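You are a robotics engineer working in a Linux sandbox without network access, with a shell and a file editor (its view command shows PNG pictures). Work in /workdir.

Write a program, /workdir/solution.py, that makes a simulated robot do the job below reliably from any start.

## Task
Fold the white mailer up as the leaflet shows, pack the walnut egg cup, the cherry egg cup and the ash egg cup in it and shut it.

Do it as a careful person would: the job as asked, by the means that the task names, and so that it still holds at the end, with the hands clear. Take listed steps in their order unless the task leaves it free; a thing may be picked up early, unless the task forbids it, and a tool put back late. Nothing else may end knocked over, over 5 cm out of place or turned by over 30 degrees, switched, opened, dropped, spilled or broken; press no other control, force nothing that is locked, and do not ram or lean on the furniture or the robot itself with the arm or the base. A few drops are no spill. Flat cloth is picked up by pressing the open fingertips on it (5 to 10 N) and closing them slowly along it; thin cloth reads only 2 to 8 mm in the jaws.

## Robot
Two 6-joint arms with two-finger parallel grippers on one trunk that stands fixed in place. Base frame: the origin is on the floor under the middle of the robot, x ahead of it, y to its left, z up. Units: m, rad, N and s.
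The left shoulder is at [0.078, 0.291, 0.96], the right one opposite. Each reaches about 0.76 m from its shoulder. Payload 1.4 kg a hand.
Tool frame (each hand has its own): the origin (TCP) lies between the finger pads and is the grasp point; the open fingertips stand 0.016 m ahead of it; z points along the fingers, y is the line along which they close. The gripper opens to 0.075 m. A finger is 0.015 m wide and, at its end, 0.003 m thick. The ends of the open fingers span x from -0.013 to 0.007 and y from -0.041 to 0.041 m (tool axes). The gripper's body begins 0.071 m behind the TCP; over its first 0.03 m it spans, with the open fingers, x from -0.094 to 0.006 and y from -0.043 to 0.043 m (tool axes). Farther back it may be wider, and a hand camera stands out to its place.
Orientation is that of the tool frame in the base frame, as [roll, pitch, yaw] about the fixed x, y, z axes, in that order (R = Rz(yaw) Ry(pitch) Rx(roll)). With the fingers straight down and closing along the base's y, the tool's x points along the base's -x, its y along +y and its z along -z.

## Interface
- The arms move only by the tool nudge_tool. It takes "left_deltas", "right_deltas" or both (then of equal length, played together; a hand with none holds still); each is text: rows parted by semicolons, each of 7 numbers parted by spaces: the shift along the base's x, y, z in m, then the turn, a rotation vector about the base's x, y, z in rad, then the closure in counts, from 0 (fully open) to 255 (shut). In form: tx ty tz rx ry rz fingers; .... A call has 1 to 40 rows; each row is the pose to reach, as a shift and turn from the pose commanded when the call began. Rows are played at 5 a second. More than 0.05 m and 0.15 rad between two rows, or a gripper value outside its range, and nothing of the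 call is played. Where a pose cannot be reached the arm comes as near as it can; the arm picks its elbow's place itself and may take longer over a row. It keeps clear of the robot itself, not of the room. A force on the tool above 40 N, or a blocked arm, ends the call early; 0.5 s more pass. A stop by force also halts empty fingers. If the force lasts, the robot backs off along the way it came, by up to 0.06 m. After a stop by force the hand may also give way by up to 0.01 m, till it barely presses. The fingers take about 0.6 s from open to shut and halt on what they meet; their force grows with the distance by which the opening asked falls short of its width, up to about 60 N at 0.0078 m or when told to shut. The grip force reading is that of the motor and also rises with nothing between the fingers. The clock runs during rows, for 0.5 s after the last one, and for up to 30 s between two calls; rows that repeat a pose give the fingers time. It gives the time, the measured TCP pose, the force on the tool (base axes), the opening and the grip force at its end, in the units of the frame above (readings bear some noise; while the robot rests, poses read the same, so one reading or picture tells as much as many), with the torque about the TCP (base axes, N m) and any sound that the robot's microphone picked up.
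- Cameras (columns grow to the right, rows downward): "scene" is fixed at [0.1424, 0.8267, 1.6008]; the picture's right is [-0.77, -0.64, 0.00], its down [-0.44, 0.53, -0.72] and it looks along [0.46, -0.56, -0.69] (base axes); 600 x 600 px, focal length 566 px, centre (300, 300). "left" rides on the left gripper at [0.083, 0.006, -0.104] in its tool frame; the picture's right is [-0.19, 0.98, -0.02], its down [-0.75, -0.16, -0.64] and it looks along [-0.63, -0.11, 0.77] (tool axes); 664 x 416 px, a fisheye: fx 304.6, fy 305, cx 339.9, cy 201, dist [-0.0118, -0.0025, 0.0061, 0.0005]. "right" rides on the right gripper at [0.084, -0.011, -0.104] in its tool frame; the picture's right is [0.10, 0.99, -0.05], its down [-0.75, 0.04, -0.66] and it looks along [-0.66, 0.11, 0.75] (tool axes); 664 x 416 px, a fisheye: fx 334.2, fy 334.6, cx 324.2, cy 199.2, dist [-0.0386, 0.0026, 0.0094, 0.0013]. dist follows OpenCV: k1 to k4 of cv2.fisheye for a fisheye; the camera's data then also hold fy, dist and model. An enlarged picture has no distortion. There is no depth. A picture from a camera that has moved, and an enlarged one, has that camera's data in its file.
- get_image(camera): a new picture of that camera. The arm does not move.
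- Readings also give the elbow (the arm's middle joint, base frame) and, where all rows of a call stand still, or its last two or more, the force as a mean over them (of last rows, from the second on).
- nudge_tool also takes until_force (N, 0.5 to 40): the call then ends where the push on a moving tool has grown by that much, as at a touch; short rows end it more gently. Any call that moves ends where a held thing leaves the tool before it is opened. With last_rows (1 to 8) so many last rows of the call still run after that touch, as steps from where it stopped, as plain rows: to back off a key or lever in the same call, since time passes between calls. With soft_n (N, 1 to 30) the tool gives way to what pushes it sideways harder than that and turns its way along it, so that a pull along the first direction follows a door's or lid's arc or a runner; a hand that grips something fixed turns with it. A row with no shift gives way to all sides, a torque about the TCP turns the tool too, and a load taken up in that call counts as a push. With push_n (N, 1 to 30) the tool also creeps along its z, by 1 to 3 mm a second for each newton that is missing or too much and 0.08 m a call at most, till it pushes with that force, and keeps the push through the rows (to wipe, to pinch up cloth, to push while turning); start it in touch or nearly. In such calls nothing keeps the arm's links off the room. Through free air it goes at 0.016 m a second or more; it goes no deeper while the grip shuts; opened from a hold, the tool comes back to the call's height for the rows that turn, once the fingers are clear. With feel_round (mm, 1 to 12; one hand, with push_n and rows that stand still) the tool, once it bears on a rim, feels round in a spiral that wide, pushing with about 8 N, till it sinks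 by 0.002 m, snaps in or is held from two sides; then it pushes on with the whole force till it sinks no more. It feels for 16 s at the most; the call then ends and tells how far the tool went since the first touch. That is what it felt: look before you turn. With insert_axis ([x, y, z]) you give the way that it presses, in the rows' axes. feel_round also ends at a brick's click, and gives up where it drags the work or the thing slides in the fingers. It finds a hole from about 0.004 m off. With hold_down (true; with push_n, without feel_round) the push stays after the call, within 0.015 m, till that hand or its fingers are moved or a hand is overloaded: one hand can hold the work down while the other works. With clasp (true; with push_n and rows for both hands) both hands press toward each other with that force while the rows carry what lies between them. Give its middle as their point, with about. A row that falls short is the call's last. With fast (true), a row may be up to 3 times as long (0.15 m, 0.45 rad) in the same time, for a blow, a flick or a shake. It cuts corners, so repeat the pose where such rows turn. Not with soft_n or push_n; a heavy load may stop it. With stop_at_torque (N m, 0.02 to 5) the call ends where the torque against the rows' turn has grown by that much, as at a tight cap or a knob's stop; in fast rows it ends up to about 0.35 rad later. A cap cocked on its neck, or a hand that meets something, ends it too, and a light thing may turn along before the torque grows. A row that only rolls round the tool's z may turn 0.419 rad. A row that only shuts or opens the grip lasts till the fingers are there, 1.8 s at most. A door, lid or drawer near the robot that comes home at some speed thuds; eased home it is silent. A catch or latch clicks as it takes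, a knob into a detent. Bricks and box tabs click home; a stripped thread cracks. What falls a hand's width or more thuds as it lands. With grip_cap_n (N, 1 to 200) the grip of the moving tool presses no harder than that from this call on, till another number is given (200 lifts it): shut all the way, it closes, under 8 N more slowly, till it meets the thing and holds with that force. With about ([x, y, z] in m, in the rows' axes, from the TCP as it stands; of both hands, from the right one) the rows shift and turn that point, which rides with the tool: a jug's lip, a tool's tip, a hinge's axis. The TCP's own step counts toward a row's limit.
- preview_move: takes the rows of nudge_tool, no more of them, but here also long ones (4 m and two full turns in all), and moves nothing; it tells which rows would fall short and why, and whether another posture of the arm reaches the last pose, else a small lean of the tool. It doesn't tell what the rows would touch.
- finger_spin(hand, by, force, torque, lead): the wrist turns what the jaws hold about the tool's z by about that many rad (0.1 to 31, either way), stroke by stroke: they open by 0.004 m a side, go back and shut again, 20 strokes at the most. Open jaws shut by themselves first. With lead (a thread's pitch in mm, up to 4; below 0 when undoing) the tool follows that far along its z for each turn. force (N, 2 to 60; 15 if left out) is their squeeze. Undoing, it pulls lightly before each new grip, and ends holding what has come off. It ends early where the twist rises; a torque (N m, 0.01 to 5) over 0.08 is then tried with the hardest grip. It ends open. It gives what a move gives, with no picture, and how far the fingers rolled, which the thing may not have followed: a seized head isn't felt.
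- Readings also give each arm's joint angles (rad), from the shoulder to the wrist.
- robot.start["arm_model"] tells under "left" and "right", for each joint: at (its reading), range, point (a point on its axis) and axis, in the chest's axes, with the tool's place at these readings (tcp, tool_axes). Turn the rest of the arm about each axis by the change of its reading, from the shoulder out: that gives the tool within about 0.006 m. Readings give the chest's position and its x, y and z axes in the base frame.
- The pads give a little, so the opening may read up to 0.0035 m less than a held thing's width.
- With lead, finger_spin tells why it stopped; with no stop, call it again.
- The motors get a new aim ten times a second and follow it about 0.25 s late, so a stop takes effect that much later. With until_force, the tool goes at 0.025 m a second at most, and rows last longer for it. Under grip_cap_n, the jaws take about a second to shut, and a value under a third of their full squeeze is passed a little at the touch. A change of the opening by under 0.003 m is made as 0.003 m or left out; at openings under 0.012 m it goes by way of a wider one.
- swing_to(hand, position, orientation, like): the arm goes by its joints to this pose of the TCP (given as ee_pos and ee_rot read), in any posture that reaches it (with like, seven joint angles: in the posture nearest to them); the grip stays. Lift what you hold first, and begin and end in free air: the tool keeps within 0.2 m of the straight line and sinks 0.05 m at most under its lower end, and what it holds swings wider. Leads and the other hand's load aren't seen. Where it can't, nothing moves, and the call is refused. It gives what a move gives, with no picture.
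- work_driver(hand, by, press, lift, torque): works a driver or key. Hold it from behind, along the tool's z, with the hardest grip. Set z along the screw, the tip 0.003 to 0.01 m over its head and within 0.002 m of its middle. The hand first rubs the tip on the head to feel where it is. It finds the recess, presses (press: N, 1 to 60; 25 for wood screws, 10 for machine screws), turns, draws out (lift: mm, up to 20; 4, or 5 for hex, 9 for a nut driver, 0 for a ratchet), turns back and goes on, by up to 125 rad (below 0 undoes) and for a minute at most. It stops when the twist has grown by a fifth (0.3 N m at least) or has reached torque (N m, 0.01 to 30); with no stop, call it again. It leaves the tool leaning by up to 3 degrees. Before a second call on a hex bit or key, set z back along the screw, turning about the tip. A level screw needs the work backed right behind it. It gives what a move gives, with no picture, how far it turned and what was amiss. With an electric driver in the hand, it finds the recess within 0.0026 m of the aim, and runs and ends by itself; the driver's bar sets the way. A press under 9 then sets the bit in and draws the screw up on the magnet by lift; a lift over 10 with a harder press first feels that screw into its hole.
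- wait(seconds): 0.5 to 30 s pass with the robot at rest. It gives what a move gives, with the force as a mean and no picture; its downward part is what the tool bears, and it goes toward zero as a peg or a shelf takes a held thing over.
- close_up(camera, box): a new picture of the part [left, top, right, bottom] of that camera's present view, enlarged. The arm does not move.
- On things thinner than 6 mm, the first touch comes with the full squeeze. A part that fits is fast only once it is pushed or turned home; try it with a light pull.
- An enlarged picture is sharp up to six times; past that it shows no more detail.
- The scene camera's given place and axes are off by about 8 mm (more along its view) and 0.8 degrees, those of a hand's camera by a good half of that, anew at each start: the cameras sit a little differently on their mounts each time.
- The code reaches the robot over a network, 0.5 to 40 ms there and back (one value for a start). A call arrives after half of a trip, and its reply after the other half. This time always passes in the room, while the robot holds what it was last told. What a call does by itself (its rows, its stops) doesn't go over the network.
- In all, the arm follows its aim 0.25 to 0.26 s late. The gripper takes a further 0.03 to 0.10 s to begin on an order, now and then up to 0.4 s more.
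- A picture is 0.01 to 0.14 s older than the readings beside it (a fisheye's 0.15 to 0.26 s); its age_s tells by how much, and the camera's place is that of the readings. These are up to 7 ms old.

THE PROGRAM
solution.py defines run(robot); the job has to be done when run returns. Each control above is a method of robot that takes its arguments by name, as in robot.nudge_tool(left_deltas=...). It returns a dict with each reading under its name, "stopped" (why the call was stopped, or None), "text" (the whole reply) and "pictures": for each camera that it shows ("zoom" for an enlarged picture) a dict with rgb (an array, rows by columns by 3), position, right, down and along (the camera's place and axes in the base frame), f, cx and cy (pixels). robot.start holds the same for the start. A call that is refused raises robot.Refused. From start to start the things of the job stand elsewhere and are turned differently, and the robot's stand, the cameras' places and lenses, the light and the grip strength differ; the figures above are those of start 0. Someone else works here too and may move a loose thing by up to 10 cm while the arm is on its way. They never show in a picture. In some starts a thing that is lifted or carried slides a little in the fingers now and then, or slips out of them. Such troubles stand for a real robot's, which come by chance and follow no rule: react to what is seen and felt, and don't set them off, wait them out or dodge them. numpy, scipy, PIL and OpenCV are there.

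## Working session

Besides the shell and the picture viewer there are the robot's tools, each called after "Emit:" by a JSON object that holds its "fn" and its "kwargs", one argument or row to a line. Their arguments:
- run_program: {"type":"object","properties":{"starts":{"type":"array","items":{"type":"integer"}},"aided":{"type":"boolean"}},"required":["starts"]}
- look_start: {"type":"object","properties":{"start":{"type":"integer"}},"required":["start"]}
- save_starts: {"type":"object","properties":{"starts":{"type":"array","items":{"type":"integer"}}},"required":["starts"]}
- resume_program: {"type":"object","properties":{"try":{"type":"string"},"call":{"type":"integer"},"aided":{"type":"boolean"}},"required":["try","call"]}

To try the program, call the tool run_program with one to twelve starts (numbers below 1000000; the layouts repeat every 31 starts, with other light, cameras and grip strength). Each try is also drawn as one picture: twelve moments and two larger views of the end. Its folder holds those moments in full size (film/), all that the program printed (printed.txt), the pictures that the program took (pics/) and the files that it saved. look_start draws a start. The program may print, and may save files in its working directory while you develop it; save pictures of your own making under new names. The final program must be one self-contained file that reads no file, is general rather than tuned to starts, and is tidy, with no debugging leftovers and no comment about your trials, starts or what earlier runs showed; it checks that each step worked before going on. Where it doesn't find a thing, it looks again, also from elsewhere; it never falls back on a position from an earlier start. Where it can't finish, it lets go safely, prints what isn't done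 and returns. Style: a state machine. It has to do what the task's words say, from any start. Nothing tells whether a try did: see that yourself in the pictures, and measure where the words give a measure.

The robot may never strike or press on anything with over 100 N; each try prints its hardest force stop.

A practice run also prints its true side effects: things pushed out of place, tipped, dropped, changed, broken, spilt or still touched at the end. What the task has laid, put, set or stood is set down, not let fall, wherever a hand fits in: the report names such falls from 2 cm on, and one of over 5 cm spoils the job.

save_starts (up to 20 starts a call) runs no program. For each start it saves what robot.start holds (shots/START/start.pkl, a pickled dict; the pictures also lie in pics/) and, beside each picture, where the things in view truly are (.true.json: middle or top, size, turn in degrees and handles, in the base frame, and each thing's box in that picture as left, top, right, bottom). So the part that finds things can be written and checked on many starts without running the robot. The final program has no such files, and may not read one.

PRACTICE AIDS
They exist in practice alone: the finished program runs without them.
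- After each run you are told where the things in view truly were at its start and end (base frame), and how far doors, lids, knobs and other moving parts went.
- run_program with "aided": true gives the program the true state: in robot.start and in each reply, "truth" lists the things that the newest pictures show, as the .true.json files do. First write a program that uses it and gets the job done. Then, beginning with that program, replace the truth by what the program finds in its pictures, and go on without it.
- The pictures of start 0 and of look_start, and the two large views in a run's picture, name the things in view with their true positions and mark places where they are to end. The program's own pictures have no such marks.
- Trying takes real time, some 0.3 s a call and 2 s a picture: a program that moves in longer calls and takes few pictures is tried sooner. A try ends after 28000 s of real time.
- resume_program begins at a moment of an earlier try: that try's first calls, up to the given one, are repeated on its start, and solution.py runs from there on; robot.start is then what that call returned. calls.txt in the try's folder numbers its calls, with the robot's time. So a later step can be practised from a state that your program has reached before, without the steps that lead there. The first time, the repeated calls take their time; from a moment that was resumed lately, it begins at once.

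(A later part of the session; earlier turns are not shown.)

```bash
cd /workdir && cat src/50_rig.py
```

```text
# ---------------------------------------------------------------- the robot

class Trouble(Exception):
    """A step did not work out."""


CUP_HEIGHT, CUP_GRIP = 42.0, 33.0
CUP_BALLS = np.array([[0, 0, 16, 19], [0, 0, 36, 23]])
Way = namedtuple("Way", "pose gap force pace", defaults=(0.0, (0, 0, 0), 8.0))


class Belief:
    """A Kalman filter over the arms' errors, the scene camera's error and the mailer's place (x, y, z, yaw)."""
    PARTS = {"left": slice(0, 54), "right": slice(54, 108), "scene": slice(108, 114), "mailer": slice(114, 118)}
    PASSING = np.array([0.004, 0.002, 0.002, 0.004, 0.004, 0.004])

    def __init__(self):
        def twists(shift, angle):
            return [shift] * 3 + [angle] * 3
        arm = [0.044] * 6 + list(self.PASSING) + twists(5.5, 0.011) + twists(1.1, 0.005) * 5 + twists(1.5, 0.006)
        self.mean = np.zeros(118)
        self.cover = np.diag(np.square(arm * 2 + twists(14, 0.014) + [30, 30, 10, 0.05]))

    def __getitem__(self, part):
        return self.mean[self.PARTS[part]]

    def frame(self):
        return pose(self["mailer"][:3], rotvec(Z * self["mailer"][3]))

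    def put(self, frame):
        self["mailer"][:] = [*frame[:3, 3], np.arctan2(frame[1, 0], frame[0, 0])]

    def loosen(self, shift, degrees):
        part = self.PARTS["mailer"]
        self.cover[part, part] += np.diag([shift, shift, 0, np.radians(degrees)]) ** 2

    def travelled(self, side, distance):
        """An arm's passing errors are forgotten as its joints move."""
        index = self.PARTS[side].start + np.arange(6, 12)
        kept = np.exp(-distance / 0.3)
        self.mean[index] *= kept
        self.cover[index] *= kept
        self.cover[:, index] *= kept
        self.cover[index, index] += (1 - kept ** 2) * self.PASSING ** 2

    def expect(self, camera, sensitivity, pivot):
        """How the state moves a camera against the mailer, and the spread of that motion."""
        model = np.zeros((6, len(self.mean)))
        model[:, self.PARTS[camera]] = sensitivity
        model[:, self.PARTS["mailer"]] = -lever(np.eye(3), self["mailer"][:3], pivot)[:, [0, 1, 2, 5]]
        rocking = lever(np.eye(3), self["mailer"][:3], pivot) * [0.5, 0.5, 0.5, 0.004, 0.004, 0.002]
        return model, model @ self.cover @ model.T + rocking @ rocking.T

    def update(self, model, spread, step, cover):
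        gain = self.cover @ model.T @ np.linalg.inv(spread)
        self.mean += gain @ step
        self.cover -= gain @ (spread - cover) @ gain.T
        self.cover = (self.cover + self.cover.T) / 2


class Arm:
    """One arm's readings, its last command and its calibrated kinematics."""
    STIFFNESS = np.array([80, 80, 80, 10, 10, 10]) * 1000.0
    FRICTION = np.array([0.0025, 0.0055, 0.004, 0.0035, 0.004, 0.004])

    def __init__(self, start, side):
        self.side = side
        self.nominal = self.chain = Chain(start, side)
        self.take(start)
        self.mount = invert(self.read) @ View(start["pictures"][side]).given
        self.sent, self.aim, self.seen_at = self.read, self.q, self.q
        self.sag, self.drag, self.push = np.zeros(6), np.zeros(6), np.zeros(3)
        self.gap, self.lost, self.laden = OPEN, False, False

    def take(self, reply):
        turned = Rotation.from_euler("xyz", reply[self.side + "_ee_rot"]).as_matrix()
        self.read = pose(np.array(reply[self.side + "_ee_pos"]) * 1000, turned)
        self.joints = list(reply[self.side + "_joint angles"])
        self.q = np.array(self.joints)[Chain.JOINTS]
        self.opening = reply[self.side + "_opening"] * 1000
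        self.force = np.array(reply[self.side + "_contact_force"])

    def lose_track(self, pushing):
        """A call was cut short: the command is guessed from where the arm stands."""
        self.aim, self.push, self.lost = self.q, self.push * pushing, True
        self.sent = self.nominal.forward(self.q + self.give(self.q, self.push))[0]

    def tool(self):
        return self.chain.forward(self.q)[0]

    def aimed(self):
        return self.chain.forward(self.aim)[0]

    def astray(self):
        return np.linalg.norm(apply(self.tool(), TIP) - apply(self.aimed(), TIP))

    def balls(self, q=None, gap=None):
        """Balls that cover the arm and a cup in its jaws."""
        q, gap = (self.q, self.opening) if q is None else (q, gap)
        balls = self.chain.balls(q, gap)
        return np.vstack([balls, CUP_BALLS + [*self.chain.forward(q)[0][:3, 3] - CUP_GRIP * Z, 0]]) if self.laden else balls

    def give(self, q, push):
        """How far the soft joints yield while the fingertips push with a force."""
        tool, jacobian, _ = self.chain.forward(q)
        return jacobian.T @ np.r_[push, np.cross(tool[:3, :3] @ TIP, push)] / self.STIFFNESS

    def rows(self, ways):
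        """Joint angles, gap and fingertip force, five times a second, on straight lines through the ways."""
        rows, q, last, push = [], self.aim, self.aimed(), self.push
        for way in ways:
            step, more = difference(way.pose, last), np.array(way.force) - push
            size = np.linalg.norm(step[:3]) + 3 * np.linalg.norm(more)
            count = int(np.ceil(max(size / way.pace, np.linalg.norm(step[3:]) / min(0.1, way.pace / 70), 1)))
            for k in range(1, count + 1):
                q, miss = self.chain.inverse(moved(last, step * k / count), q)
                if miss > 6:
                    raise Trouble(f"the {self.side} arm can't reach")
                rows.append((q, way.gap, push + more * k / count))
            last, push = way.pose, np.array(way.force, float)
        return rows

    def order(self, rows):
        """The rows as text, allowing for the joints' give, friction and sag."""
        lines, origin, last = [], self.sent, self.sent
        for q, self.gap, self.push in rows:
            load = self.give(q, self.push)
            self.drag = np.clip(self.drag + (q - self.aim) / 2, -self.FRICTION, self.FRICTION)
            self.aim = q
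            step = difference(self.nominal.forward(np.clip(q + load + self.drag + self.sag, *self.chain.limits.T))[0], last)
            last = moved(last, step / max(1, np.linalg.norm(step[:3]) / 49, np.linalg.norm(step[3:]) / 0.145))
            step = difference(last, origin) * [0.001, 0.001, 0.001, 1, 1, 1]
            lines.append(" ".join(f"{v:.5f}" for v in step) + f" {int(round(255 * (1 - self.gap / OPEN)))}")
        self.sent = last
        return ";".join(lines)


class Rig:
    """Moves the arms, takes pictures and keeps track of the mailer."""

    def __init__(self, robot):
        self.robot = robot
        self.arms = {side: Arm(robot.start, side) for side in SIDES}
        self.belief = Belief()
        self.mailer = None
        self.doubt = dict.fromkeys(NAMES[1:], 0.3)
        self.things, self.cups = np.zeros((0, 4)), []
        self.heard = ""
        self.first_pictures = robot.start["pictures"]
        self.random = np.random.default_rng(1)
        self.holding = {}
        self.caution = 45.0

    def play(self, rows, **options):
        """Plays rows for one or both arms; tells whether they all ran."""
        count = max(map(len, rows.values()))
        for first in range(0, count, 40):
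            orders = {side + "_deltas": self.arms[side].order((part + part[-1:] * count)[first:min(first + 40, count)])
                      for side, part in rows.items()}
            reply = self.note(self.robot.nudge_tool(**orders, **options))
            for side in rows:
                if reply["stopped"] or side + " hand out of reach" in reply["text"]:
                    self.arms[side].lose_track(pushing=not reply["stopped"])
            if reply["stopped"] or "hand out of reach" in reply["text"]:
                return False
        return True

    def note(self, reply):
        self.heard += reply["text"]
        for arm in self.arms.values():
            arm.take(reply)
        return reply

    def regain_track(self, side):
        """In free air: commands an absolute pose, so that the arm's command is known again."""
        arm = self.arms[side]
        try:
            self.note(self.robot.swing_to(hand=side, position=list(arm.sent[:3, 3] / 1000), like=arm.joints,
                                          orientation=list(Rotation.from_matrix(arm.sent[:3, :3]).as_euler("xyz"))))
            arm.lost = False
        except self.robot.Refused:
            pass

    def move(self, side, *ways, **options):
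        return self.play({side: self.arms[side].rows(ways)}, **options)

    def settle(self, side, within=1.2):
        """In free air: learns the arm's sag until it rests where it is aimed."""
        arm = self.arms[side]
        for _ in range(3):
            if arm.astray() < within:
                break
            arm.sag = np.clip(arm.sag + arm.aim - arm.q, -0.04, 0.04)
            self.play({side: [(arm.aim, arm.gap, arm.push)]})

    def view(self, camera, picture=None):
        """A new picture, with the camera put where it is believed to be."""
        view = View(picture or self.robot.get_image(camera=camera)["pictures"][camera])
        if camera == "scene":
            where = moved(view.given, self.belief["scene"])
        else:
            arm = self.arms[camera]
            self.belief.travelled(camera, np.linalg.norm(arm.q - arm.seen_at))
            arm.seen_at = arm.q
            self.recalibrate()
            where = arm.tool() @ arm.mount
        view.put(where, np.vstack([arm.balls() for arm in self.arms.values()]))
        return view

    def recalibrate(self):
        for side, arm in self.arms.items():
            arm.chain = arm.nominal.adjusted(self.belief[side].reshape(9, 6))

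    def fit(self, camera, view):
        """Finds the mailer in a view and learns from it; gives the fit, or None."""
        if camera == "scene":
            pivot, sensitivity = view.camera[:3, 3], np.eye(6)
        else:
            arm = self.arms[camera]
            pivot, sensitivity = arm.tool()[:3, 3], arm.chain.sensitivity(arm.q)
        model, spread = self.belief.expect(camera, sensitivity, pivot)
        fit = Fit(view, self.mailer, pivot, spread, self.doubt)
        if not fit.solve():
            view.camera = fit.first_camera
            return None
        self.belief.update(model, spread, fit.step, fit.cover[:6, :6])
        self.recalibrate()
        view.camera = self.belief.frame() @ invert(fit.mailer.frame) @ view.camera
        self.mailer = Mailer(self.belief.frame(), fit.mailer.angles)
        self.doubt = dict(zip(NAMES[1:], np.maximum(np.degrees(np.sqrt(np.diag(fit.cover)[6:])), 0.3)))
        return fit

    def look(self, camera):
        return self.fit(camera, self.view(camera))

    def locate(self, camera):
        """Looks where the mailer is now; it may have slid since the last look."""
        view = self.view(camera)
        for shift, degrees in ((3, 1.5), (12, 6)):
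            self.belief.loosen(shift, degrees)
            if self.fit(camera, view):
                return True
        return False

    def expect(self, angles, doubt):
        self.mailer = self.mailer.folded(angles)
        self.doubt.update(dict.fromkeys(angles, doubt))

    def rests_at(self, frame, shift, degrees):
        """The mailer has been moved along the table to about this frame."""
        self.belief.put(pose([*frame[:2, 3], self.mailer.frame[2, 3]], frame[:3, :3]))
        self.belief.loosen(shift, degrees)
        self.mailer = Mailer(self.belief.frame(), self.mailer.angles)

    def elbow_room(self, balls):
        """How far an arm stays from the robot's platform."""
        return (np.hypot(np.maximum(balls[:, 0] - 165, 0), np.maximum(balls[:, 2] - 900, 0)) - balls[:, 3]).min()

    def room(self, balls):
        """How far an arm stays from the table, the robot's platform and the things around."""
        body = balls[balls[:, 3] > 9]
        gap = (body[:, 2] - body[:, 3]).min() - self.mailer.frame[2, 3]
        things = np.vstack([self.things] + [CUP_BALLS + [*foot, 0] for foot in self.cups])
        return min(gap, self.elbow_room(balls), ball_gap(balls, things))

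    def route(self, side, goal, gap):
        """Rows through free air to the joint angles goal."""
        arm = self.arms[side]
        other = self.arms[OTHER[side]].balls()

        def clearance(q):
            balls = arm.balls(q, max(gap, arm.gap, arm.opening))
            return min(self.room(balls), (balls[:, 2] - balls[:, 3]).min() - self.mailer.frame[2, 3] - 5,
                       ball_gap(balls, other) - 8, self.mailer.gap(balls))

        def line(a, b):
            count = int(np.ceil(max(np.abs(b - a) @ [17, 15, 13, 9, 7, 5] / 1.4, np.abs(b - a).max() / 0.1, 1)))
            return [a + (b - a) * (k + 1) / count for k in range(count)]

        def lifted(q, height, outward):
            tool = arm.chain.forward(q)[0]
            return arm.chain.inverse(shifted(tool, [-0.2 * height, -SIGN[side] * outward, height]), q, 0.05)[0]

        need = min(22, clearance(arm.aim) - 2, clearance(goal) - 2)
        detours = sorted(itertools.product((0, 50, 110, 180), (0, 80, 180), repeat=2), key=sum)
        for a, b, c, d in detours:
            stops = [arm.aim, lifted(arm.aim, a, b), lifted(goal, c, d), goal]
            path = [q for p, n in zip(stops, stops[1:]) if n is goal or np.abs(n - p).max() > 1e-3 for q in line(p, n)]
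            if all(clearance(q) > need for q in path[2::4] + path):
                return [(q, gap, np.zeros(3)) for q in path]
        raise Trouble(f"no free way for the {side} arm")

    def travel(self, side, goal, gap):
        for _ in range(2):
            if self.play({side: self.route(side, goal, gap)}):
                if self.arms[side].lost or self.arms[side].astray() > 9:
                    self.regain_track(side)
                return
        raise Trouble(f"the {side} arm was stopped on its way")

    def posture(self, side, tool, margin=0.06):
        """Joint angles for a tool pose, well inside the arm's range, or None."""
        arm = self.arms[side]
        near = arm.nominal.guess(tool)
        if np.abs(near - np.clip(near, *arm.chain.limits.T)).max() > 0.2:
            return None
        q, miss = arm.chain.inverse(tool, near, margin)
        return q if miss < 0.5 and q[2] > 0.62 else None
```

```bash
cd /workdir && cat src/60_hands.py src/70_job.py src/75_flaps.py
```

```text
# ---------------------------------------------------------------- what the hands can do

Key = namedtuple("Key", "way mailer touching")
Plan = namedtuple("Plan", "margin option q swept")


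def leaning(toward, degrees, camera):
    """Tool axes with the fingers down, the hand leaning toward one side and its camera on another."""
    return turn(np.cross(Z, unit(toward)), degrees) @ axes(-Z, camera)


def attitude(side, toward, lean, camera):
    """The same in the mailer's axes, for either side: bearings count from outward (0) by the front (90)."""
    outward, sense = X * SIGN[side], -SIGN[side]
    return leaning(turn(Z, sense * toward) @ outward, lean, turn(Z, sense * camera) @ outward)


def tip_at(point, r, tip=TIP):
    return pose(point - r @ tip, r)


def withdrawn(key, distance):
    return key._replace(way=Way(key.way.pose @ pose(-distance * Z), key.way.gap, pace=15))


def moving(crease):
    return [name for name, carried in zip(NAMES, CARRIED[crease]) if carried]


def backed(mailer, name, spot, r, finger=0):
    """The shut hand (axes r), or one finger of it, with its tip behind a spot of a panel and just touching it."""
    placed = mailer.placement(name)
    tool = tip_at(apply(placed, [spot[0], spot[1], 0]), r)
    skin = np.where(FINGER_SKIN * Y * finger < 0, 0, FINGER_SKIN)
    skin = apply(invert(placed) @ tool, skin)
    under = panel_at(skin)
    return shifted(tool, -skin[under == NAMES.index(name), 2].max(initial=0) * placed[:3, 2])


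def caged(mailer, name, spot, r, slack=0.0):
    """The jaws round a folded crease: one fingertip on a spot of the flap, the other finger behind its parent."""
    parent = PANELS[name].parent
    across = r[:, 1] @ mailer.placement(parent)[:3, 2]
    tool = backed(mailer, name, spot, r, np.sign(across))
    face = apply(invert(mailer.placement(parent)) @ tool, FINGER_SKIN * [1, 0, 1])
    over = (panel_at(face) == NAMES.index(parent)) | (FINGER_SKIN[:, 2] == TIP[2])
    gap = np.clip(face[over, 2].max() / abs(across) + slack, 0, OPEN)
    return Key(Way(tool @ pose(-np.sign(across) * gap / 2 * Y), gap, pace=5), mailer, moving(parent))


class Hands(Rig):
    ENOUGH = 8.0

    def rate(self, side, keys, option=None):
        """How much room an arm has all through a motion; None if it can't make it."""
        arm, margin, swept, first = self.arms[side], 99.0, [], None
        for way, mailer, touching in keys:
            q = self.posture(side, way.pose)
            if q is None:
                return None
            loaded = q + arm.give(q, np.array(way.force, float))
            if (loaded < arm.chain.limits[:, 0]).any() or (loaded > arm.chain.limits[:, 1]).any():
                return None
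            first = q if first is None else first
            balls = arm.chain.balls(q, way.gap)
            margin = min(margin, self.room(balls) - 4, mailer.gap(balls, touching))
            margin = min(margin, self.elbow_room(arm.nominal.balls(loaded, way.gap)))
            swept.append(balls)
        return Plan(margin, option, first, np.vstack(swept))

    def plans(self, side, motion, options, others=None, count=1):
        """The first options under which a motion has room enough, else the roomiest."""
        found = []
        for option in options:
            plan = self.rate(side, motion(*option), option)
            if plan and others is not None:
                plan = plan._replace(margin=min(plan.margin, ball_gap(plan.swept, others) - 10))
            found += [plan] if plan else []
            if sum(p.margin >= self.ENOUGH for p in found) >= count:
                break
        return sorted(found, key=lambda p: -min(p.margin, self.ENOUGH))[:count]

    def park(self, side):
        self.let_go(side)
        spot = [290, -SIGN[side] * 520, self.mailer.frame[2, 3] + 230]
        self.travel(side, self.posture(side, pose(spot, leaning(-X, 15, -X))), self.arms[side].gap)

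    def vantage(self, side, target, worth, ranges=(190, 330)):
        """Takes a hand to where worth(view, q) is highest among random views of a target."""
        arm, best = self.arms[side], None
        other = self.arms[OTHER[side]].balls()
        view = View(self.first_pictures[side])
        for _ in range(150):
            lean, roll = self.random.uniform(0, 360, 2)
            r = leaning(turn(Z, lean) @ X, self.random.uniform(0, 60), turn(Z, roll) @ X)
            sight = r @ arm.mount[:3, :3] @ unit([self.random.uniform(-0.3, 0.3), -0.25, 1])
            tool = tip_at(target - self.random.uniform(*ranges) * sight, r, arm.mount[:3, 3])
            q = self.posture(side, tool) if tool[2, 3] > self.mailer.frame[2, 3] + 50 + self.caution else None
            if q is None:
                continue
            balls = arm.chain.balls(q, OPEN)
            if min(self.room(balls), self.mailer.gap(balls), ball_gap(balls, other) - 10) > 15 + self.caution:
                view.put(tool @ arm.mount, np.vstack([balls, other]))
                value = worth(view, q)
                best = (value, q) if best is None or value > best[0] else best
        if best is None:
            raise Trouble(f"the {side} hand finds no place to look from")
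        self.travel(side, best[1], OPEN)

    def pressing(self, side, spot, toward, lean, camera):
        """The shut fingertips press on a spot of the flat card."""
        r = attitude(side, toward, lean, camera)
        corner = TIP + X * 6 * np.clip(-8 * r[2, 0], -1, 1)
        tool = self.mailer.frame @ tip_at([*spot, CARD], r, corner)
        ways = [Way(shifted(tool, Z * 70), pace=25), Way(shifted(tool, Z * 10), pace=15), Way(tool, pace=5),
                Way(tool, force=-18 * Z)]
        return [Key(way, self.mailer, ()) for way in ways]

    def clamping(self, side, name, angles, spot, heading, flip, down):
        """The jaws pinch an upright panel, set some creases by it and bear down."""
        keys = self.pinching(side, name, [self.mailer, self.mailer.folded(angles)], spot, heading, flip)
        return keys + [keys[-1]._replace(way=keys[-1].way._replace(force=-down * Z))]

    def hold(self, side, brace, plan):
        self.let_go(side)
        self.travel(side, plan.q, brace(side, *plan.option)[0].way.gap)
        self.settle(side)
        self.locate(side)
        keys = brace(side, *plan.option)
        self.holding[side] = plan.option, keys[0].way.gap
        self.follow(side, keys)
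        self.expect({name: min(a, 90) for name, a in keys[-1].mailer.angles.items() if a != self.mailer.angles[name]}, 3)

    def let_go(self, side):
        if side in self.holding:
            gap = self.holding.pop(side)[1]
            tool = self.arms[side].tool()
            self.move(side, Way(tool), Way(tool, gap / 2), Way(tool, gap), Way(tool @ pose(-15 * Z), gap),
                      Way(tool @ pose(-55 * Z), gap, pace=15))

    def team(self, side, motion, options, brace, holds):
        """Plans a motion for one hand, has the other hold the mailer, and takes the first to its start."""
        helper, best = OTHER[side], None
        kept = self.holding.get(helper, [None])[0]
        for work in self.plans(side, motion, options, count=4):
            states = [key.mailer for key in motion(*work.option)]

            def holding(*option):
                keys = brace(helper, *option)
                return keys + [keys[-1]._replace(mailer=state) for state in states[::-2]]

            for held in self.plans(helper, holding, sorted(holds, key=lambda option: option != kept), work.swept):
                if best is None or min(work.margin, held.margin) > best[0]:
                    best = min(work.margin, held.margin), work, held
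            if best and best[0] >= min(self.ENOUGH, work.margin):
                break
        if best is None or best[0] < -4:
            raise Trouble("the arms have no room for a fold")
        _, work, held = best
        self.let_go(side)
        if kept != held.option:
            if ball_gap(self.arms[side].balls(), held.swept) < 25:
                self.park(side)
            self.hold(helper, brace, held)
        self.travel(side, work.q, motion(*work.option)[0].way.gap)
        self.settle(side)
        self.locate(side)
        return work.option

    def alone(self, side, motion, options):
        """Plans a motion for one hand and takes it to its start."""
        plans = self.plans(side, motion, options)
        if not plans or plans[0].margin < -4:
            raise Trouble(f"the {side} arm has no room")
        self.let_go(side)
        if ball_gap(self.arms[OTHER[side]].balls(), plans[0].swept) < 25:
            self.park(OTHER[side])
        self.travel(side, plans[0].q, motion(*plans[0].option)[0].way.gap)
        self.settle(side)
        self.locate(side)
        return plans[0].option

    def follow(self, side, keys):
        return self.move(side, *(key.way for key in keys))

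    def dragging(self, frames, spot, roll, tilt):
        """Both open fingertips press on the card and slide it through the frames."""
        toward = turn(Z, roll) @ X
        grip = tip_at([*spot, CARD], leaning(toward, tilt, toward), TIP + X * 6 * np.sign(tilt))
        start = self.mailer.frame @ grip
        ways = [Way(shifted(start, Z * 60), OPEN, pace=25), Way(shifted(start, Z * 8), OPEN, pace=15), Way(start, OPEN, pace=4)]
        return [Key(way, self.mailer, ()) for way in ways] + \
            [Key(Way(frame @ grip, OPEN, -9 * Z), Mailer(frame, self.mailer.angles), ()) for frame in [self.mailer.frame, *frames]]

    def drag(self, side, frames, spots):
        arm = self.arms[side]
        options = [(spot, roll, tilt) for tilt in (0, 20, -20) for spot in spots for roll in range(0, 360, 30)]
        keys = self.dragging(frames, *self.alone(side, lambda *option: self.dragging(frames, *option), options))
        self.follow(side, keys[:4])
        grip = invert(self.mailer.frame) @ arm.tool()
        self.follow(side, keys[4:])
        for _ in range(2):
            lag = difference(frames[-1] @ grip, arm.tool()) * [1, 1, 0, 0, 0, 1]
            if np.linalg.norm(lag[:3]) > 3 or abs(lag[5]) > 0.02:
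                self.move(side, Way(moved(arm.aimed(), lag), OPEN, -9 * Z))
        self.rests_at(arm.tool() @ invert(grip), 8, 4)
        self.move(side, Way(arm.tool(), OPEN, -9 * Z), Way(arm.tool(), OPEN), Way(shifted(arm.tool(), Z * 15), OPEN),
                  Way(shifted(arm.tool(), Z * 90), OPEN, pace=20))

    def forking(self, x, toward, tilt, lean, goal):
        """One open finger reaches under the overhanging front wall and folds it up."""
        r = turn(X, lean) @ leaning(toward * X, tilt, toward * X)
        corner = TIP + [6 * np.sign(tilt), -OPEN / 2 * np.sign(r[1, 1]), 0]
        frame, panel, down = self.mailer.frame, PANELS["front"], turn(X, lean) @ -Z

        def key(angle, push=0.0, off=(0, 0, 0), pace=4):
            out = turn(panel.axis, angle) @ panel.out
            point = panel.at + x * X + WALL * out + 9 * (down if angle < 90 - lean else -out) + off
            force = -push * out + np.cross(panel.axis, out) * 1.2 * (angle > 0 and not np.any(off))
            return Key(Way(frame @ tip_at(point, r, corner), OPEN, frame[:3, :3] @ force, pace),
                       self.mailer.folded({"front": angle}), moving("front"))

        return [key(0, off=[0, -10, 40], pace=15), key(0, off=[0, -10, 0], pace=8), key(0, 3), key(15, 3), key(30, 2), key(45, 1),
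                key(65), key(90), key(goal), key(70, off=[0, -3, 3]), key(70, off=[0, -6, 50], pace=12)]

    def pinching(self, side, name, states, spot, heading, flip):
        """The jaws pass round a panel, shut and lead it through the states; the grip is given as for the right side."""
        s = SIGN[side]
        along = turn(Z, 90 + s * (heading - 90)) @ X
        middle = 2 * CARD if name.endswith("outer") else CARD / 2
        grip = tip_at([s * spot[0], spot[1], middle], axes(along, s * flip * np.cross(Z, along)))
        tools = [state.placement(name) @ grip for state in states]
        tools[0] = tip_at(apply(tools[0], TIP), tools[1][:3, :3])
        ways = [Way(tools[0] @ pose(-45 * Z), 36, pace=15), Way(tools[0], 36), Way(tools[0], 14)] + [Way(t) for t in tools]
        touching = moving(name) + [PANELS[name].parent] + [other for other in NAMES if other.endswith("ear")]
        return [Key(way, state, touching) for way, state in zip(ways, states[:1] * 3 + states)]

    def unpinch(self, side, reach=45):
        tool = self.arms[side].tool()
        self.move(side, Way(tool), Way(tool, 14), Way(tool, 30), Way(tool @ pose(-reach * Z), 30))

    def sweeping(self, crease, spot, angles, first, last):
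        """The shut fingers push a panel round its crease, while the hand turns from one attitude to another."""
        keys = []
        for share, angle in zip(np.linspace(0, 1, len(angles)), angles):
            state = self.mailer.folded({crease: angle})
            r = self.mailer.frame[:3, :3] @ rotvec(share * logrot(last @ first.T)) @ first
            keys.append(Key(Way(backed(state, crease, spot, r), pace=6), state, [crease]))
        return [Key(Way(keys[0].way.pose @ pose(-65 * Z), pace=15), self.mailer, ())] + keys


# ---------------------------------------------------------------- the job

class Job(Hands):

    def calibrate_mount(self, side):
        """Finds the hand camera's true place from its own fingertips, seen against the blank."""
        arm = self.arms[side]
        tips = np.array([[6, s * (OPEN / 2 + 0.8), 16] for s in (-1, 1)])

        def worth(view, q):
            eye = view.camera[:3, 3]
            around = view.project(apply(arm.chain.forward(q)[0], tips))[:, None] + np.mgrid[-50:51:20, -50:51:20].reshape(2, -1).T
            return np.isfinite(cast(self.mailer.placements(), eye, view.rays(around.reshape(-1, 2))).min(0)).mean() \
                - 0.01 * np.linalg.norm(q - arm.q)

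        for _ in range(4):
            self.vantage(side, apply(self.mailer.frame, 60 * Y), worth, (230, 300))
            view = self.view(side)
            pixels = [find_fingertip(view, p) for p in apply(arm.tool(), tips)]
            if all(p is not None for p in pixels):
                fit = least_squares(lambda d: (view.project(apply(arm.tool(), tips - d)) - pixels).ravel(), np.zeros(3))
                if np.abs(fit.fun).max() < 2.5 and np.linalg.norm(fit.x) < 32:
                    arm.mount = shifted(arm.mount, fit.x)
                    view.camera = arm.tool() @ arm.mount
                    return view
        raise Trouble(f"the {side} camera doesn't show the fingertips")

    def calibrate(self, side):
        arm = self.arms[side]
        self.park(OTHER[side])
        good = bool(self.fit(side, self.calibrate_mount(side)))

        def worth(view, q):
            spread = self.belief.expect(side, arm.chain.sensitivity(q), arm.chain.forward(q)[0][:3, 3])[1]
            return np.linalg.slogdet(spread)[1] + min(len(Outline(view, self.mailer).index), 330) / 15

        for _ in range(9):
            self.vantage(side, apply(self.mailer.frame, 20 * Y), worth)
            good += bool(self.look(side))
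            if good == 5:
                return
        raise Trouble(f"the {side} camera doesn't show the mailer")


    TRAY_HOLDS = [("front", {"front": 94}, (x, -95), heading, -1, 7) for x, heading in ((45, 135), (35, 145), (45, 125))]

    def twist_flap(self, side, name, path, spot, headings):
        """Pinches a flap of the lid and leads it along a path of lid and flap angles."""
        def twisting(heading):
            states = [self.mailer.folded({"lid": lid, name: max(flap, self.mailer.angles[name])}) for lid, flap in path]
            return self.pinching(side, name, [self.mailer] + states, spot, heading, 1)

        option = self.team(side, twisting, [(h,) for h in headings], self.clamping, self.TRAY_HOLDS)
        keys = twisting(*option)
        self.follow(side, keys[:-1])
        tell(self, "twisted " + ang(self, name, "lid"), side)
        self.robot.wait(seconds=5)
        self.follow(side, keys[-1:])
        self.unpinch(side)
        self.expect({"lid": path[-1][0], name: path[-1][1]}, 10)
        tell(self, "rest " + ang(self, name, "lid"), side)

    def squeeze_wing(self, side, goal):
        name, s = side + " wing", SIGN[side]

        def squeezing(heading, lean, flip):
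            along, now = turn(Z, 90 + s * (heading - 90)) @ X, self.mailer.angles[name]
            r = self.mailer.placement("lid")[:3, :3] @ turn(Y, s * lean) @ axes(along, s * flip * np.cross(Z, along))
            steps = [(now - 20, 22), (now, 18), (max(now, 90), 14), (125, 8), (goal, 0), (120, 8), (90, 20)]
            keys = [caged(self.mailer.folded({name: angle}), name, (s * 116, 185), r, slack) for angle, slack in steps]
            return [withdrawn(keys[0], 30)] + keys + [withdrawn(keys[-1], 50)]

        options = [(heading, lean, flip) for lean in (10, 0, -10) for heading in (210, 225) for flip in (1, -1)]
        keys = squeezing(*self.team(side, squeezing, options, self.clamping, self.TRAY_HOLDS))
        for i, j in ((0, 4), (4, 5), (5, 6)):
            self.follow(side, keys[i:j]); tell(self, ang(self, name, "lid"), side)
        zoom(self)
        self.robot.wait(seconds=10)
        self.follow(side, keys[6:])
        self.expect({name: 0.6 * goal}, 10)
        tell(self, "rest " + ang(self, name, "lid"), side)

    def shutting(self, side, tilt, flip, lean, caught):
        """A fingertip on the tuck flap raises the lid; the jaws lead the flap in; the rear finger pushes the lid home."""
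        lid, tuck = self.mailer.angles["lid"], self.mailer.angles["tuck"]

        def hand(turned):
            return self.mailer.frame[:3, :3] @ turn(X, turned) @ attitude(side, 0, tilt, 90 - 90 * flip)

        keys = []
        for a, b, slack, force in ((lid, tuck - 20, 25, 0), (lid, tuck, 20, 0), (lid, 85, 20, 1.5), (5, 85, 20, 1.5),
                                   (caught, 85, 10, 1.5), (caught, 105, 5, 2), (caught, 118, 0, 2), (50, 118, -1, 1),
                                   (64, 118, -1, 0), (77, 118, -1, 0)):
            key = caged(self.mailer.folded({"lid": a, "tuck": b}), "tuck", (0, 256), hand(lean + max(a - caught, 0)), slack)
            keys.append(key._replace(way=key.way._replace(force=-force * key.mailer.placement("lid")[:3, 1])))
        rear, gap = np.sign(hand(0)[:, 1] @ self.mailer.frame[:3, 1]), key.way.gap
        spot = apply(invert(key.mailer.placement("lid")) @ key.way.pose, TIP + rear * gap / 2 * Y)
        for angle, turned, more, force in ((77, lean + 65 - caught, 3, 0.5), (77, 22, 7, 1), (77, 12, 13, 1), (79, 12, 26, 1),
                                           (90, 12, 26, 1), (90, 12, 26, 6)):
            state = self.mailer.folded({"lid": angle, "tuck": 90})
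            tool = backed(state, "lid", spot, hand(turned), rear) @ pose(-rear * (gap + more) / 2 * Y)
            keys.append(Key(Way(tool, gap + more, -force * Z, 4), state, ()))
        return [key._replace(touching=NAMES) for key in [withdrawn(keys[0], 30)] + keys]

    def gripping(self, foot, roll, lean, gap):
        """The open jaws come down round a cup."""
        toward = turn(Z, roll) @ X
        tool = pose(foot + CUP_GRIP * Z, leaning(toward, lean, toward))
        return [Key(Way(shifted(tool, up * Z), gap, pace=pace), self.mailer, ()) for up, pace in ((70, 15), (30, 10), (0, 6))]

    def slide(self, side, frame):
        """The hand that holds the mailer slides it to another place."""
        arm, push = self.arms[side], self.arms[side].push
        grip = invert(self.mailer.frame) @ arm.aimed()
        self.move(side, Way(arm.aimed()), Way(frame @ grip, pace=10), Way(frame @ grip, force=push))
        self.rests_at(frame, 6, 3)

    def carry_plan(self, side, foot, spots):
        """How to take up a cup and set it down on one of the spots, leaning the hand the same at both."""
        best, rolls = None, sorted(range(0, 360, 15), key=lambda roll: abs(roll - 180))
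        for lean in (12, 24, 36, 0, 48):
            take = self.plans(side, self.gripping, [(foot, roll, lean, OPEN) for roll in rolls])
            put = take and self.plans(side, self.gripping, [(spot, roll, lean, 56) for spot in spots for roll in rolls])
            if put and (best is None or min(take[0].margin, put[0].margin) > best[0]):
                best = min(take[0].margin, put[0].margin), take[0], put[0]
            if best and best[0] > 5:
                break
        return best

    def move_cup(self, side, index, spots):
        arm, foot = self.arms[side], self.cups.pop(index)
        _, take, put = self.carry_plan(side, foot, spots)
        self.travel(side, take.q, OPEN)
        self.settle(side)
        self.look(side)
        keys = self.gripping(foot, *take.option[1:])
        self.follow(side, keys)
        self.move(side, Way(keys[-1].way.pose))
        self.move(side, Way(keys[0].way.pose))
        arm.laden = True
        tell(self, "lifted", side)
        self.travel(side, put.q, 0)
        self.settle(side)
        spot = apply(invert(self.mailer.frame), put.option[0])
        self.locate(side)
        spot = apply(self.mailer.frame, spot)
        keys = self.gripping(spot, *put.option[1:3], 0)
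        self.move(side, *(key.way for key in keys), Way(keys[-1].way.pose, force=-2 * Z))
        tell(self, "down", side)
        tool, gap = arm.tool(), arm.opening + 14
        self.move(side, Way(tool), Way(tool, gap), Way(tool, gap), Way(tool @ pose(-20 * Z), gap), Way(keys[0].way.pose, gap))
        arm.laden = False
        self.cups.insert(index, spot)
```

```bash
cd /workdir && cat dev/dbg.py dev/lib.py dev/dry.py mk.sh res.sh; cat dev/x1.py dev/x3.py
```

```text
# ---- development harness
import pickle, time, os, builtins, traceback
np.set_printoptions(precision=1, suppress=True, linewidth=200)
_out = open("out.txt", "w")
def say(*a): builtins.print(*a, file=_out, flush=True)
LONG = {"front": "front wall", "back": "back wall", "lid": "lid", "tuck": "tuck flap"}
for _s in SIDES: LONG.update({_s + " front ear": _s + " front ear", _s + " back ear": _s + " back ear", _s + " outer": _s + " outer wall", _s + " top": _s + " wall top", _s + " inner": _s + " inner wall", _s + " wing": _s + " lid wing"})
def short(n): return n if " " not in n else "".join(w[0] for w in n.split())
class Spy:
    def __init__(self, robot):
        self.r, self.start, self.Refused, self.n, self.last, self.truth, self.age = robot, robot.start, robot.Refused, 0, robot.start, {}, {}
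        self.moved = 0
    def note(self, r):
        for t in r.get("truth") or []:
            n = t["name"].replace("white mailer ", ""); self.truth[n] = t; self.age[n] = self.n
    def __getattr__(self, name):
        def call(**kw):
            r = getattr(self.r, name)(**kw); self.n += 1; self.last = r; self.note(r); self.moved = self.moved if name in ("get_image", "close_up") else self.n
            odd = [l[-170:] for l in r["text"].split("\n") if any(w in l for w in ("reach", "sound", "heard", "click", "thud", "stopped", "blocked"))]
            if odd: say("   !!", self.n, *odd)
            return r
        return call
def tell(g, tag="", side=None):
    r = g.robot; m = r.truth.get("white mailer"); f = g.mailer.frame; s = ""
    if side:
        a = g.arms[side]; s = f"{side[0]} tip={apply(invert(f) @ a.tool(), TIP)} aim={apply(invert(f) @ a.aimed(), TIP)} F={(f[:3,:3].T @ a.force).round(0)} o={a.opening:.0f} "
    if m: s += f"box={(np.array(m['centre']) * 1000).round().astype(int)},{m['yaw']:.0f},{m['tilt']} "
    if not side: s += f"est={f[:3,3]},{g.mailer.yaw():.1f} "
    for n in NAMES[1:]:
        t = r.truth.get(LONG[n]); fresh = t is not None and r.age[LONG[n]] >= r.moved; e = g.mailer.angles[n]
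        key = (round(t['now']) if fresh else None, None if side else round(e))
        old = g.__dict__.setdefault("told", {}).get(n, (0, 0))
        if any(k is not None and abs(k - o) > 1 for k, o in zip(key, old)) or (fresh and not side and abs(t['now'] - e) > 3):
            s += f" {short(n)}=" + (f"{t['now']:.0f}" if fresh else "?") + ("" if side else f"/{e:.0f}" + (f"~{g.doubt[n]:.0f}" if g.doubt[n] > 2 else ""))
            g.told[n] = tuple(o if k is None else k for k, o in zip(key, old))
    say(f"[{r.n}] {tag} {s}")
def overlay(view, mailer, name):
    im = cv2.resize(view.rgb[:, :, ::-1].astype(np.uint8), None, fx=1, fy=1)
    o = Outline(view, mailer)
    for p, w in zip(o.pixel, o.found()):
        cv2.circle(im, tuple(np.round(p * 8).astype(int)), 6, (0, 200, 0) if w > .4 else (0, 0, 255), -1, cv2.LINE_AA, 3)
    cv2.imwrite(name + ".jpg", im, [cv2.IMWRITE_JPEG_QUALITY, 92])
_fit = Rig.fit
def _spy_fit(self, camera, view):
    name = f"v{self.robot.n:03d}{camera[0]}"
    pickle.dump(dict(camera=camera, view={k: (v.astype(np.uint8) if k == "rgb" else v) for k, v in view.__dict__.items() if k != "pale"}, state=freeze(self), truth=self.robot.truth, age={k: self.robot.n - v for k, v in self.robot.age.items()}), open(name + ".pkl", "wb"))
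    if CHEAT: cheat(self)
    t0 = time.time(); fit = _fit(self, camera, view)
    overlay(view, self.mailer, name)
    tell(self, f"look {camera[0]} " + (f"{fit.found.mean():.2f}x{len(fit.found)}" if fit else "FAILED") + f" {time.time()-t0:.1f}s")
    return fit
Rig.fit = _spy_fit
def freeze(g):
    d = {k: v for k, v in g.__dict__.items() if k not in ("robot", "arms", "belief", "mailer", "heard")}
    d["first_pictures"] = {c: {**p, "rgb": np.shape(p["rgb"])} for c, p in g.first_pictures.items()}
    return dict(rest=d, mean=g.belief.mean, cover=g.belief.cover, angles=g.mailer.angles,
                arms={s: {k: v for k, v in a.__dict__.items() if k not in ("chain", "nominal")} for s, a in g.arms.items()},
                chains={s: a.nominal.__dict__ for s, a in g.arms.items()})
def thaw(cls, robot, d):
    g = cls.__new__(cls); g.cups = []; g.__dict__.update(d["rest"]); g.robot, g.heard, g.belief, g.arms = robot, "", Belief(), {}
    g.belief.mean, g.belief.cover = d["mean"].copy(), d["cover"].copy(); g.mailer = Mailer(g.belief.frame(), d["angles"])
    for s in SIDES:
        a = g.arms[s] = Arm.__new__(Arm); a.lost = a.laden = False; a.__dict__.update(d["arms"][s]); a.nominal = Chain.__new__(Chain); a.nominal.__dict__.update(d["chains"][s])
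    g.recalibrate()
    g.first_pictures = {c: {**p, "rgb": np.zeros(p["rgb"], np.uint8)} for c, p in g.first_pictures.items()}
    return g
def mark(g, tag):
    pickle.dump(freeze(g), open(f"state_{g.robot.n}.pkl", "wb")); say(f"=== MARK {tag} call {g.robot.n}")
def zoom(g, radius=190, height=50):
    v = View(g.first_pictures["scene"]); v.camera = moved(v.given, g.belief["scene"]); p = g.mailer.frame[:3, 3] + Z * height
    c = v.project(p); h = v.focal[0] * radius / np.linalg.norm(p - v.camera[:3, 3]); c = np.clip(c, h, 600 - h)
    pic = g.robot.close_up(camera="scene", box=[int(c[0] - h), int(c[1] - h), int(c[0] + h), int(c[1] + h)])["pictures"]["zoom"]
    cv2.imwrite(f"z{g.robot.n:03d}.jpg", np.asarray(pic["rgb"])[:, :, ::-1])
    return pic

_plans = Hands.plans
def _spy_plans(self, side, motion, options, others=None, count=1):
    t0 = time.time(); r = _plans(self, side, motion, options, others, count)
    if VERBOSE: say("     plan", side[0], [(round(p.margin), tuple(o for o in p.option if not isinstance(o, np.ndarray))) for p in r[:2]], f"{time.time()-t0:.1f}s")
    return r
Hands.plans = _spy_plans
VERBOSE = True
CHEAT = False
def stepwise(g, side, keys, tag="", first=0):
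    for i, k in enumerate(keys):
        if i < first: continue
        g.move(side, *([kk.way for kk in keys[:i + 1]] if i == first else [k.way])); tell(g, f"{tag}{i}", side)
def run(robot):
    spy = Spy(robot)
    if RESUME:
        import base64, zlib
        g = thaw(Job, spy, pickle.loads(zlib.decompress(base64.b64decode(RESUME[1])))); spy.n = RESUME[0]
    else:
        g = Job(spy)
    spy.note(robot.start)
    try:
        experiment(g)
    except Exception:
        say(traceback.format_exc()[-700:])
    if g.mailer: mark(g, "end")
def begin(g):
    m = g.robot.truth["white mailer"]
    g.belief.put(pose(np.array(m["centre"]) * 1000 + [10, -15, 3], turn(Z, m["yaw"] + 2))); g.mailer = Mailer(g.belief.frame())
    f = pose(np.array(m["centre"]) * 1000)
    g.things = np.array([[*apply(f, [x, s * y, z]), 40] for s in (-1, 1) for y in (205, 260, 320, 380) for x, z in ((235, 0), (270, 70), (305, 140), (340, 220))])
    for s in SIDES:
        g.calibrate(s); say("mount", g.arms[s].mount[:3, 3])
    g.caution = 0
    mark(g, "calibrated")

def cheat(g):
    r = g.robot
    g.expect({n: r.truth[LONG[n]]["now"] for n in NAMES[1:] if LONG[n] in r.truth and r.age[LONG[n]] >= r.moved}, 1.0)
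def peek(g, side, radius=200):
    g.belief.loosen(3, 2); pic = zoom(g, radius); v = g.view(side); cheat(g); g.fit(side, v); cheat(g)
def ang(g, *names):
    """true angles of some creases, by zooming on them until they are listed"""
    out = []
    for n in names:
        r = g.robot
        if r.age.get(LONG[n], -9) < r.moved:
            v = View(g.first_pictures["scene"]); v.camera = moved(v.given, g.belief["scene"])
            c = v.project(apply(g.mailer.placement(n), [*PANELS[n].outline.mean(0), 0]))
            r.close_up(camera="scene", box=[int(c[0] - 14), int(c[1] - 14), int(c[0] + 14), int(c[1] + 14)])
        for cam in SIDES:
            if r.age.get(LONG[n], -9) < r.moved: r.get_image(camera=cam)
        out.append(f"{short(n)}={r.truth[LONG[n]]['now']:.0f}" if r.age.get(LONG[n], -9) >= r.moved else short(n) + "=?")
    return " ".join(out)
def cups_as_things(g):
    g.things = np.array([[*np.array(t["centre"]) * 1000, 28] for n, t in g.robot.truth.items() if n.endswith("egg cup") and "centre" in t] + [[0, 0, 0, 1]])
def why(g, side, keys, others=None):
    arm = g.arms[side]; out = []
    for way, m, t in keys:
        q = arm.nominal.guess(way.pose); lim = arm.nominal.limits
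        sl = np.minimum(q - lim[:, 0], lim[:, 1] - q); sl[2] = min(sl[2], q[2] - .6); p = g.posture(side, way.pose)
        if p is None: out.append(f"j{sl.argmin()}:{np.degrees(sl.min()):.0f}!"); continue
        b = arm.chain.balls(p, way.gap); body = b[b[:, 3] > 9]
        v = dict(table=(body[:, 2] - body[:, 3]).min() - g.mailer.frame[2, 3], plat=g.elbow_room(b), things=ball_gap(b, g.things), card=m.gap(b, t), arm=ball_gap(b, others) if others is not None else 99)
        n = min(v, key=v.get); out.append(f"{n} {v[n]:.0f}")
    return ", ".join(out)
def snap(g, side, name): cv2.imwrite(name + ".jpg", np.asarray(g.robot.get_image(camera=side)["pictures"][side]["rgb"])[:, :, ::-1])
def closeup(g, side, point, radius, name):
    v = g.view(side); p = apply(g.mailer.frame, point); c = v.project(p); h = v.focal[0] * radius / np.linalg.norm(p - v.camera[:3, 3])
    pic = g.robot.close_up(camera=side, box=[int(c[0] - 1.6 * h), int(c[1] - h), int(c[0] + 1.6 * h), int(c[1] + h)])["pictures"]["zoom"]
    cv2.imwrite(name + ".jpg", np.asarray(pic["rgb"])[:, :, ::-1], [cv2.IMWRITE_JPEG_QUALITY, 95])
"""offline access to the modules in src/"""
import sys, json, pickle, glob, os, re
open('/tmp/all_src.py', 'w').write("".join(open(_f).read() for _f in sorted(glob.glob('/workdir/src/*.py'))))
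exec(compile(open('/tmp/all_src.py').read(), '/tmp/all_src.py', 'exec'))
np.set_printoptions(precision=2, suppress=True, linewidth=200)
def picture(f):
    f = f.replace('.png', '')
    c = json.load(open(f + '.json'))
    c['rgb'] = cv2.imread(f + '.png')[:, :, ::-1].copy()
    return c
def reading(r, s): return pose(np.array(r[s + '_ee_pos']) * 1000, Rotation.from_euler('xyz', r[s + '_ee_rot']).as_matrix())
def draw(view, mailer, scale=1, reach=3):
    im = cv2.resize(view.rgb[:, :, ::-1].astype(np.uint8), None, fx=scale, fy=scale, interpolation=cv2.INTER_CUBIC)
    o = Outline(view, mailer)
    if len(o.index):
        d, w = o.measure(reach)
        for p, dd, ww in zip(o.pixel, d, w):
            cv2.circle(im, tuple(np.round(((p + .5) * scale - .5) * 8).astype(int)), 8, (0, 200, 0) if ww > .5 and abs(dd) < 1.5 else (0, 0, 255), -1, cv2.LINE_AA, 3)
    return im
def grid(ims, cols, out='/workdir/tmp/m.png'):
    h = max(i.shape[0] for i in ims); w = max(i.shape[1] for i in ims)
    rows = -(-len(ims) // cols)
    m = np.zeros((rows * h, cols * w, 3), np.uint8)
    for k, i in enumerate(ims):
        m[k // cols * h:k // cols * h + i.shape[0], k % cols * w:k % cols * w + i.shape[1]] = i
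    cv2.imwrite(out, m)
def load_state(f):
    src = open('/workdir/dev/dbg.py').read(); ns = globals()
    exec(src[src.index('def thaw('):src.index('def mark(')], ns)
    d = pickle.load(open(f, 'rb'))
    return ns['thaw'](Job, None, d.get('state', d))
"""kinematic dry run of solution.py (debug build, resumed state): catches planning errors without the simulator"""
import os, sys, pickle, base64, zlib
os.makedirs('/tmp/dry', exist_ok=True); os.chdir('/tmp/dry')
exec(compile(open('/workdir/solution.py').read(), '/workdir/solution.py', 'exec'))
class Fake:
    class Refused(Exception): pass
    def __init__(s):
        g = thaw(Job, None, pickle.loads(zlib.decompress(base64.b64decode(RESUME[1])))); s.a = g.arms; s.p = g.first_pictures; s.start = s.reply()
    def reply(s):
        r = dict(text="", stopped=None, pictures={**s.p, "zoom": s.p["scene"]})
        for n, a in s.a.items():
            t = a.nominal.forward(a.q)[0]
            r.update({n + "_ee_pos": t[:3, 3] / 1000, n + "_ee_rot": Rotation.from_matrix(t[:3, :3]).as_euler("xyz"), n + "_joint angles": np.insert(a.q, 2, 0), n + "_opening": max(a.gap, 1) / 1000, n + "_contact_force": np.zeros(3), n + "_grasp_force": 0})
        return r
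    def nudge_tool(s, **k):
        for n, a in s.a.items():
            if n + "_deltas" in k: a.q, a.gap = G.arms[n].aim, G.arms[n].gap
        return s.reply()
    def __getattr__(s, n): return lambda **k: s.reply()
_thaw = thaw
def thaw(*a):
    global G; G = _thaw(*a); return G
Rig.fit = lambda *a, **k: True
ang = zoom = peek = overlay = tell = lambda *a, **k: ""
run(Fake()); print(open('out.txt').read()[-int(sys.argv[1] if len(sys.argv) > 1 else 2500):])
#!/bin/bash
# ./mk.sh dev/eN.py [runs/X/state_N.pkl]  -> solution.py with the debug harness
cd /workdir; cat src/*.py dev/dbg.py "$1" > solution.py
if [ -n "$2" ]; then python3 -c "
import sys,base64,zlib,re
f=sys.argv[1]; print('RESUME = (%s, %r)'%(re.search(r'state_(\d+)',f)[1],base64.b64encode(zlib.compress(open(f,'rb').read())).decode()))" $2 >> solution.py; else echo "RESUME = None" >> solution.py; fi
python3 -m py_compile solution.py
#!/bin/bash
cd /workdir; d=$(./last.sh); cat $d/out.txt; python3 tmp/mont.py tmp/m.png ${2:-3} ${3:-0.7} $(ls $d/${1:-[yz]}*.jpg)
CHEAT = True
def experiment(g):
    for side in SIDES:
      other = OTHER[side]; s = SIGN[other]
      def mo2(u,h,f): return g.pinching("front",[g.mailer, g.mailer.folded({"front": 76})],(s*u,-92),90+s*h,f*s)
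      o2 = g.alone(other, mo2, [(u,h,f) for u in (45,) for h in (20,35,5) for f in (-1,1)])
      g.look(other); k2 = mo2(*o2); g.follow(other, k2); g.move(other, k2[-1].way._replace(force=-4*Z)); g.expect({"front": 76}, 3); tell(g, "held " + ang(g, "front"), other)
      for name, sv, options in (("front ear", -1, [((t, 30, c), (20, 32, 80)) for c in (10, 30) for t in (40, 20, 0) ]), ("back ear", 1, [((25, 52, 118), (75, 40, 95)), ((15, 42, 100), (40, 33, 95))])):
        name = side + " " + name; wall = name.split()[1]
        mo = lambda a, b: g.sweeping(name, (130 * SIGN[side], sv * 72), np.linspace(g.mailer.angles[name] - 20, 155, 7), attitude(side, *a), attitude(side, *b))
        p = g.plans(side, mo, options, g.arms[other].balls())[0]; o = p.option; g.let_go(side)
        g.travel(side, p.q, 0); g.settle(side); g.belief.loosen(2, 1); g.look(side)
        keys = mo(*o)
        g.follow(side, keys[:2]); tell(g, "start", side)
        for i in (3, 5, 7):
            g.follow(side, keys[i - 1:i + 1]); tell(g, ang(g, name, wall), side)
        g.robot.wait(seconds=10); g.expect({name: 88}, 3)
        g.follow(side, keys[:3:-1]); g.move(side, Way(keys[4].way.pose @ pose(-70 * Z))); tell(g, "rest " + ang(g, name, wall), side); g.belief.loosen(2, 1); g.look(side)
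      zoom(g)
      if side == "left": g.unpinch(other); g.park(other)
    mark(g, "ears")
CHEAT = True
def experiment(g):
    side, other = "left", "right"; s = SIGN[side]; a = g.arms[side]; ROLL = 11
    N = [side + " outer", side + " top", side + " inner"]
    def T(tag): say(g.robot.n, tag + f" o={a.opening:.1f} grip={g.robot.last[side + '_grasp_force']} " + " ".join(f"{g.robot.truth.get(LONG[n], dict(now=0))['now']:.1f}" for n in N), apply(invert(g.mailer.frame) @ a.tool(), TIP), a.force)
    g.unpinch(side); cheat(g); g.belief.loosen(8, 3); g.look(side)
    def W(w, z, lean, gap, f=(0,0), tilt=20):
        r = turn(Y, s * lean) @ attitude(side, 90, tilt, 90)
        corner = TIP + [6, -gap / 2 * np.sign(r[0, 1]) * s, 0]
        return Way(g.mailer.frame @ tip_at([s * w, -5, z], r, corner), gap, g.mailer.frame[:3, :3] @ [s * f[0], 0, f[1]], 5)
    held = g.mailer.frame @ tip_at([-s * 88.4, 0, 22], attitude(other, 90, 20, 90))
    g.move(other, Way(held, 24), Way(held, 0), Way(held, 0, -4 * Z)); grip = invert(g.mailer.frame) @ held
    P = [(235,80,55,0),(222,30,55,0),(183,32,55,0),(174,42,55,0),(158,60,45,10),(128,90,30,48),(88,96,30,48,(-.5,0)),(60,83,30,52,(-1,-1)),(48,57,30,54,(0,-1.5)),(59,29,15,36,(0,-1.5)),(70,18,0,23,(0,-2)),(73,6,0,21,(0,-2))]
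    mo = lambda: [Key(W(*p), g.mailer, NAMES) for p in P]
    say(why(g, side, mo(), g.arms[other].balls()))
    p = g.plans(side, mo, [()], g.arms[other].balls())[0]
    g.travel(side, p.q, 0); g.settle(side); g.belief.loosen(3, 2); g.look(side); k = mo()
    g.follow(side, k[:2])
    g.move(other, Way(g.mailer.rolled(side, ROLL).frame @ grip)); tell(g, "rolled", other)
    g.follow(side, k[2:4]); T("under")
    g.move(other, Way(g.mailer.frame @ grip), Way(g.mailer.frame @ grip, 0, -8 * Z)); T("down"); mark(g, "scooped")
    for i in (4, 7, 9, 11): g.follow(side, k[i:{4: 7, 7: 9, 9: 11, 11: 12}[i]]); T("wipe")
    t = a.tool(); mark(g, "rolled")
    for gap in (12, 8.5):
        g.move(side, *[Way(t, gap)] * 4); T(str(gap))
    g.move(side, *[Way(t, 0)] * 8, grip_cap_n=5); T("cap5")
    t = a.tool(); p = apply(t, TIP)
    for d in (-4, -8, -12, 0):
        g.move(side, Way(about(p, turn(g.mailer.frame[:3, 1], s * d)) @ t, 0, -3 * Z)); T(f"tilt {d}")
    g.move(side, Way(t, 24), Way(t @ pose(-80 * Z), 24), grip_cap_n=200); T("24"); g.unpinch(other, 60); tell(g, ang(g, "front", "back", "lid")); zoom(g); mark(g, "x")
```

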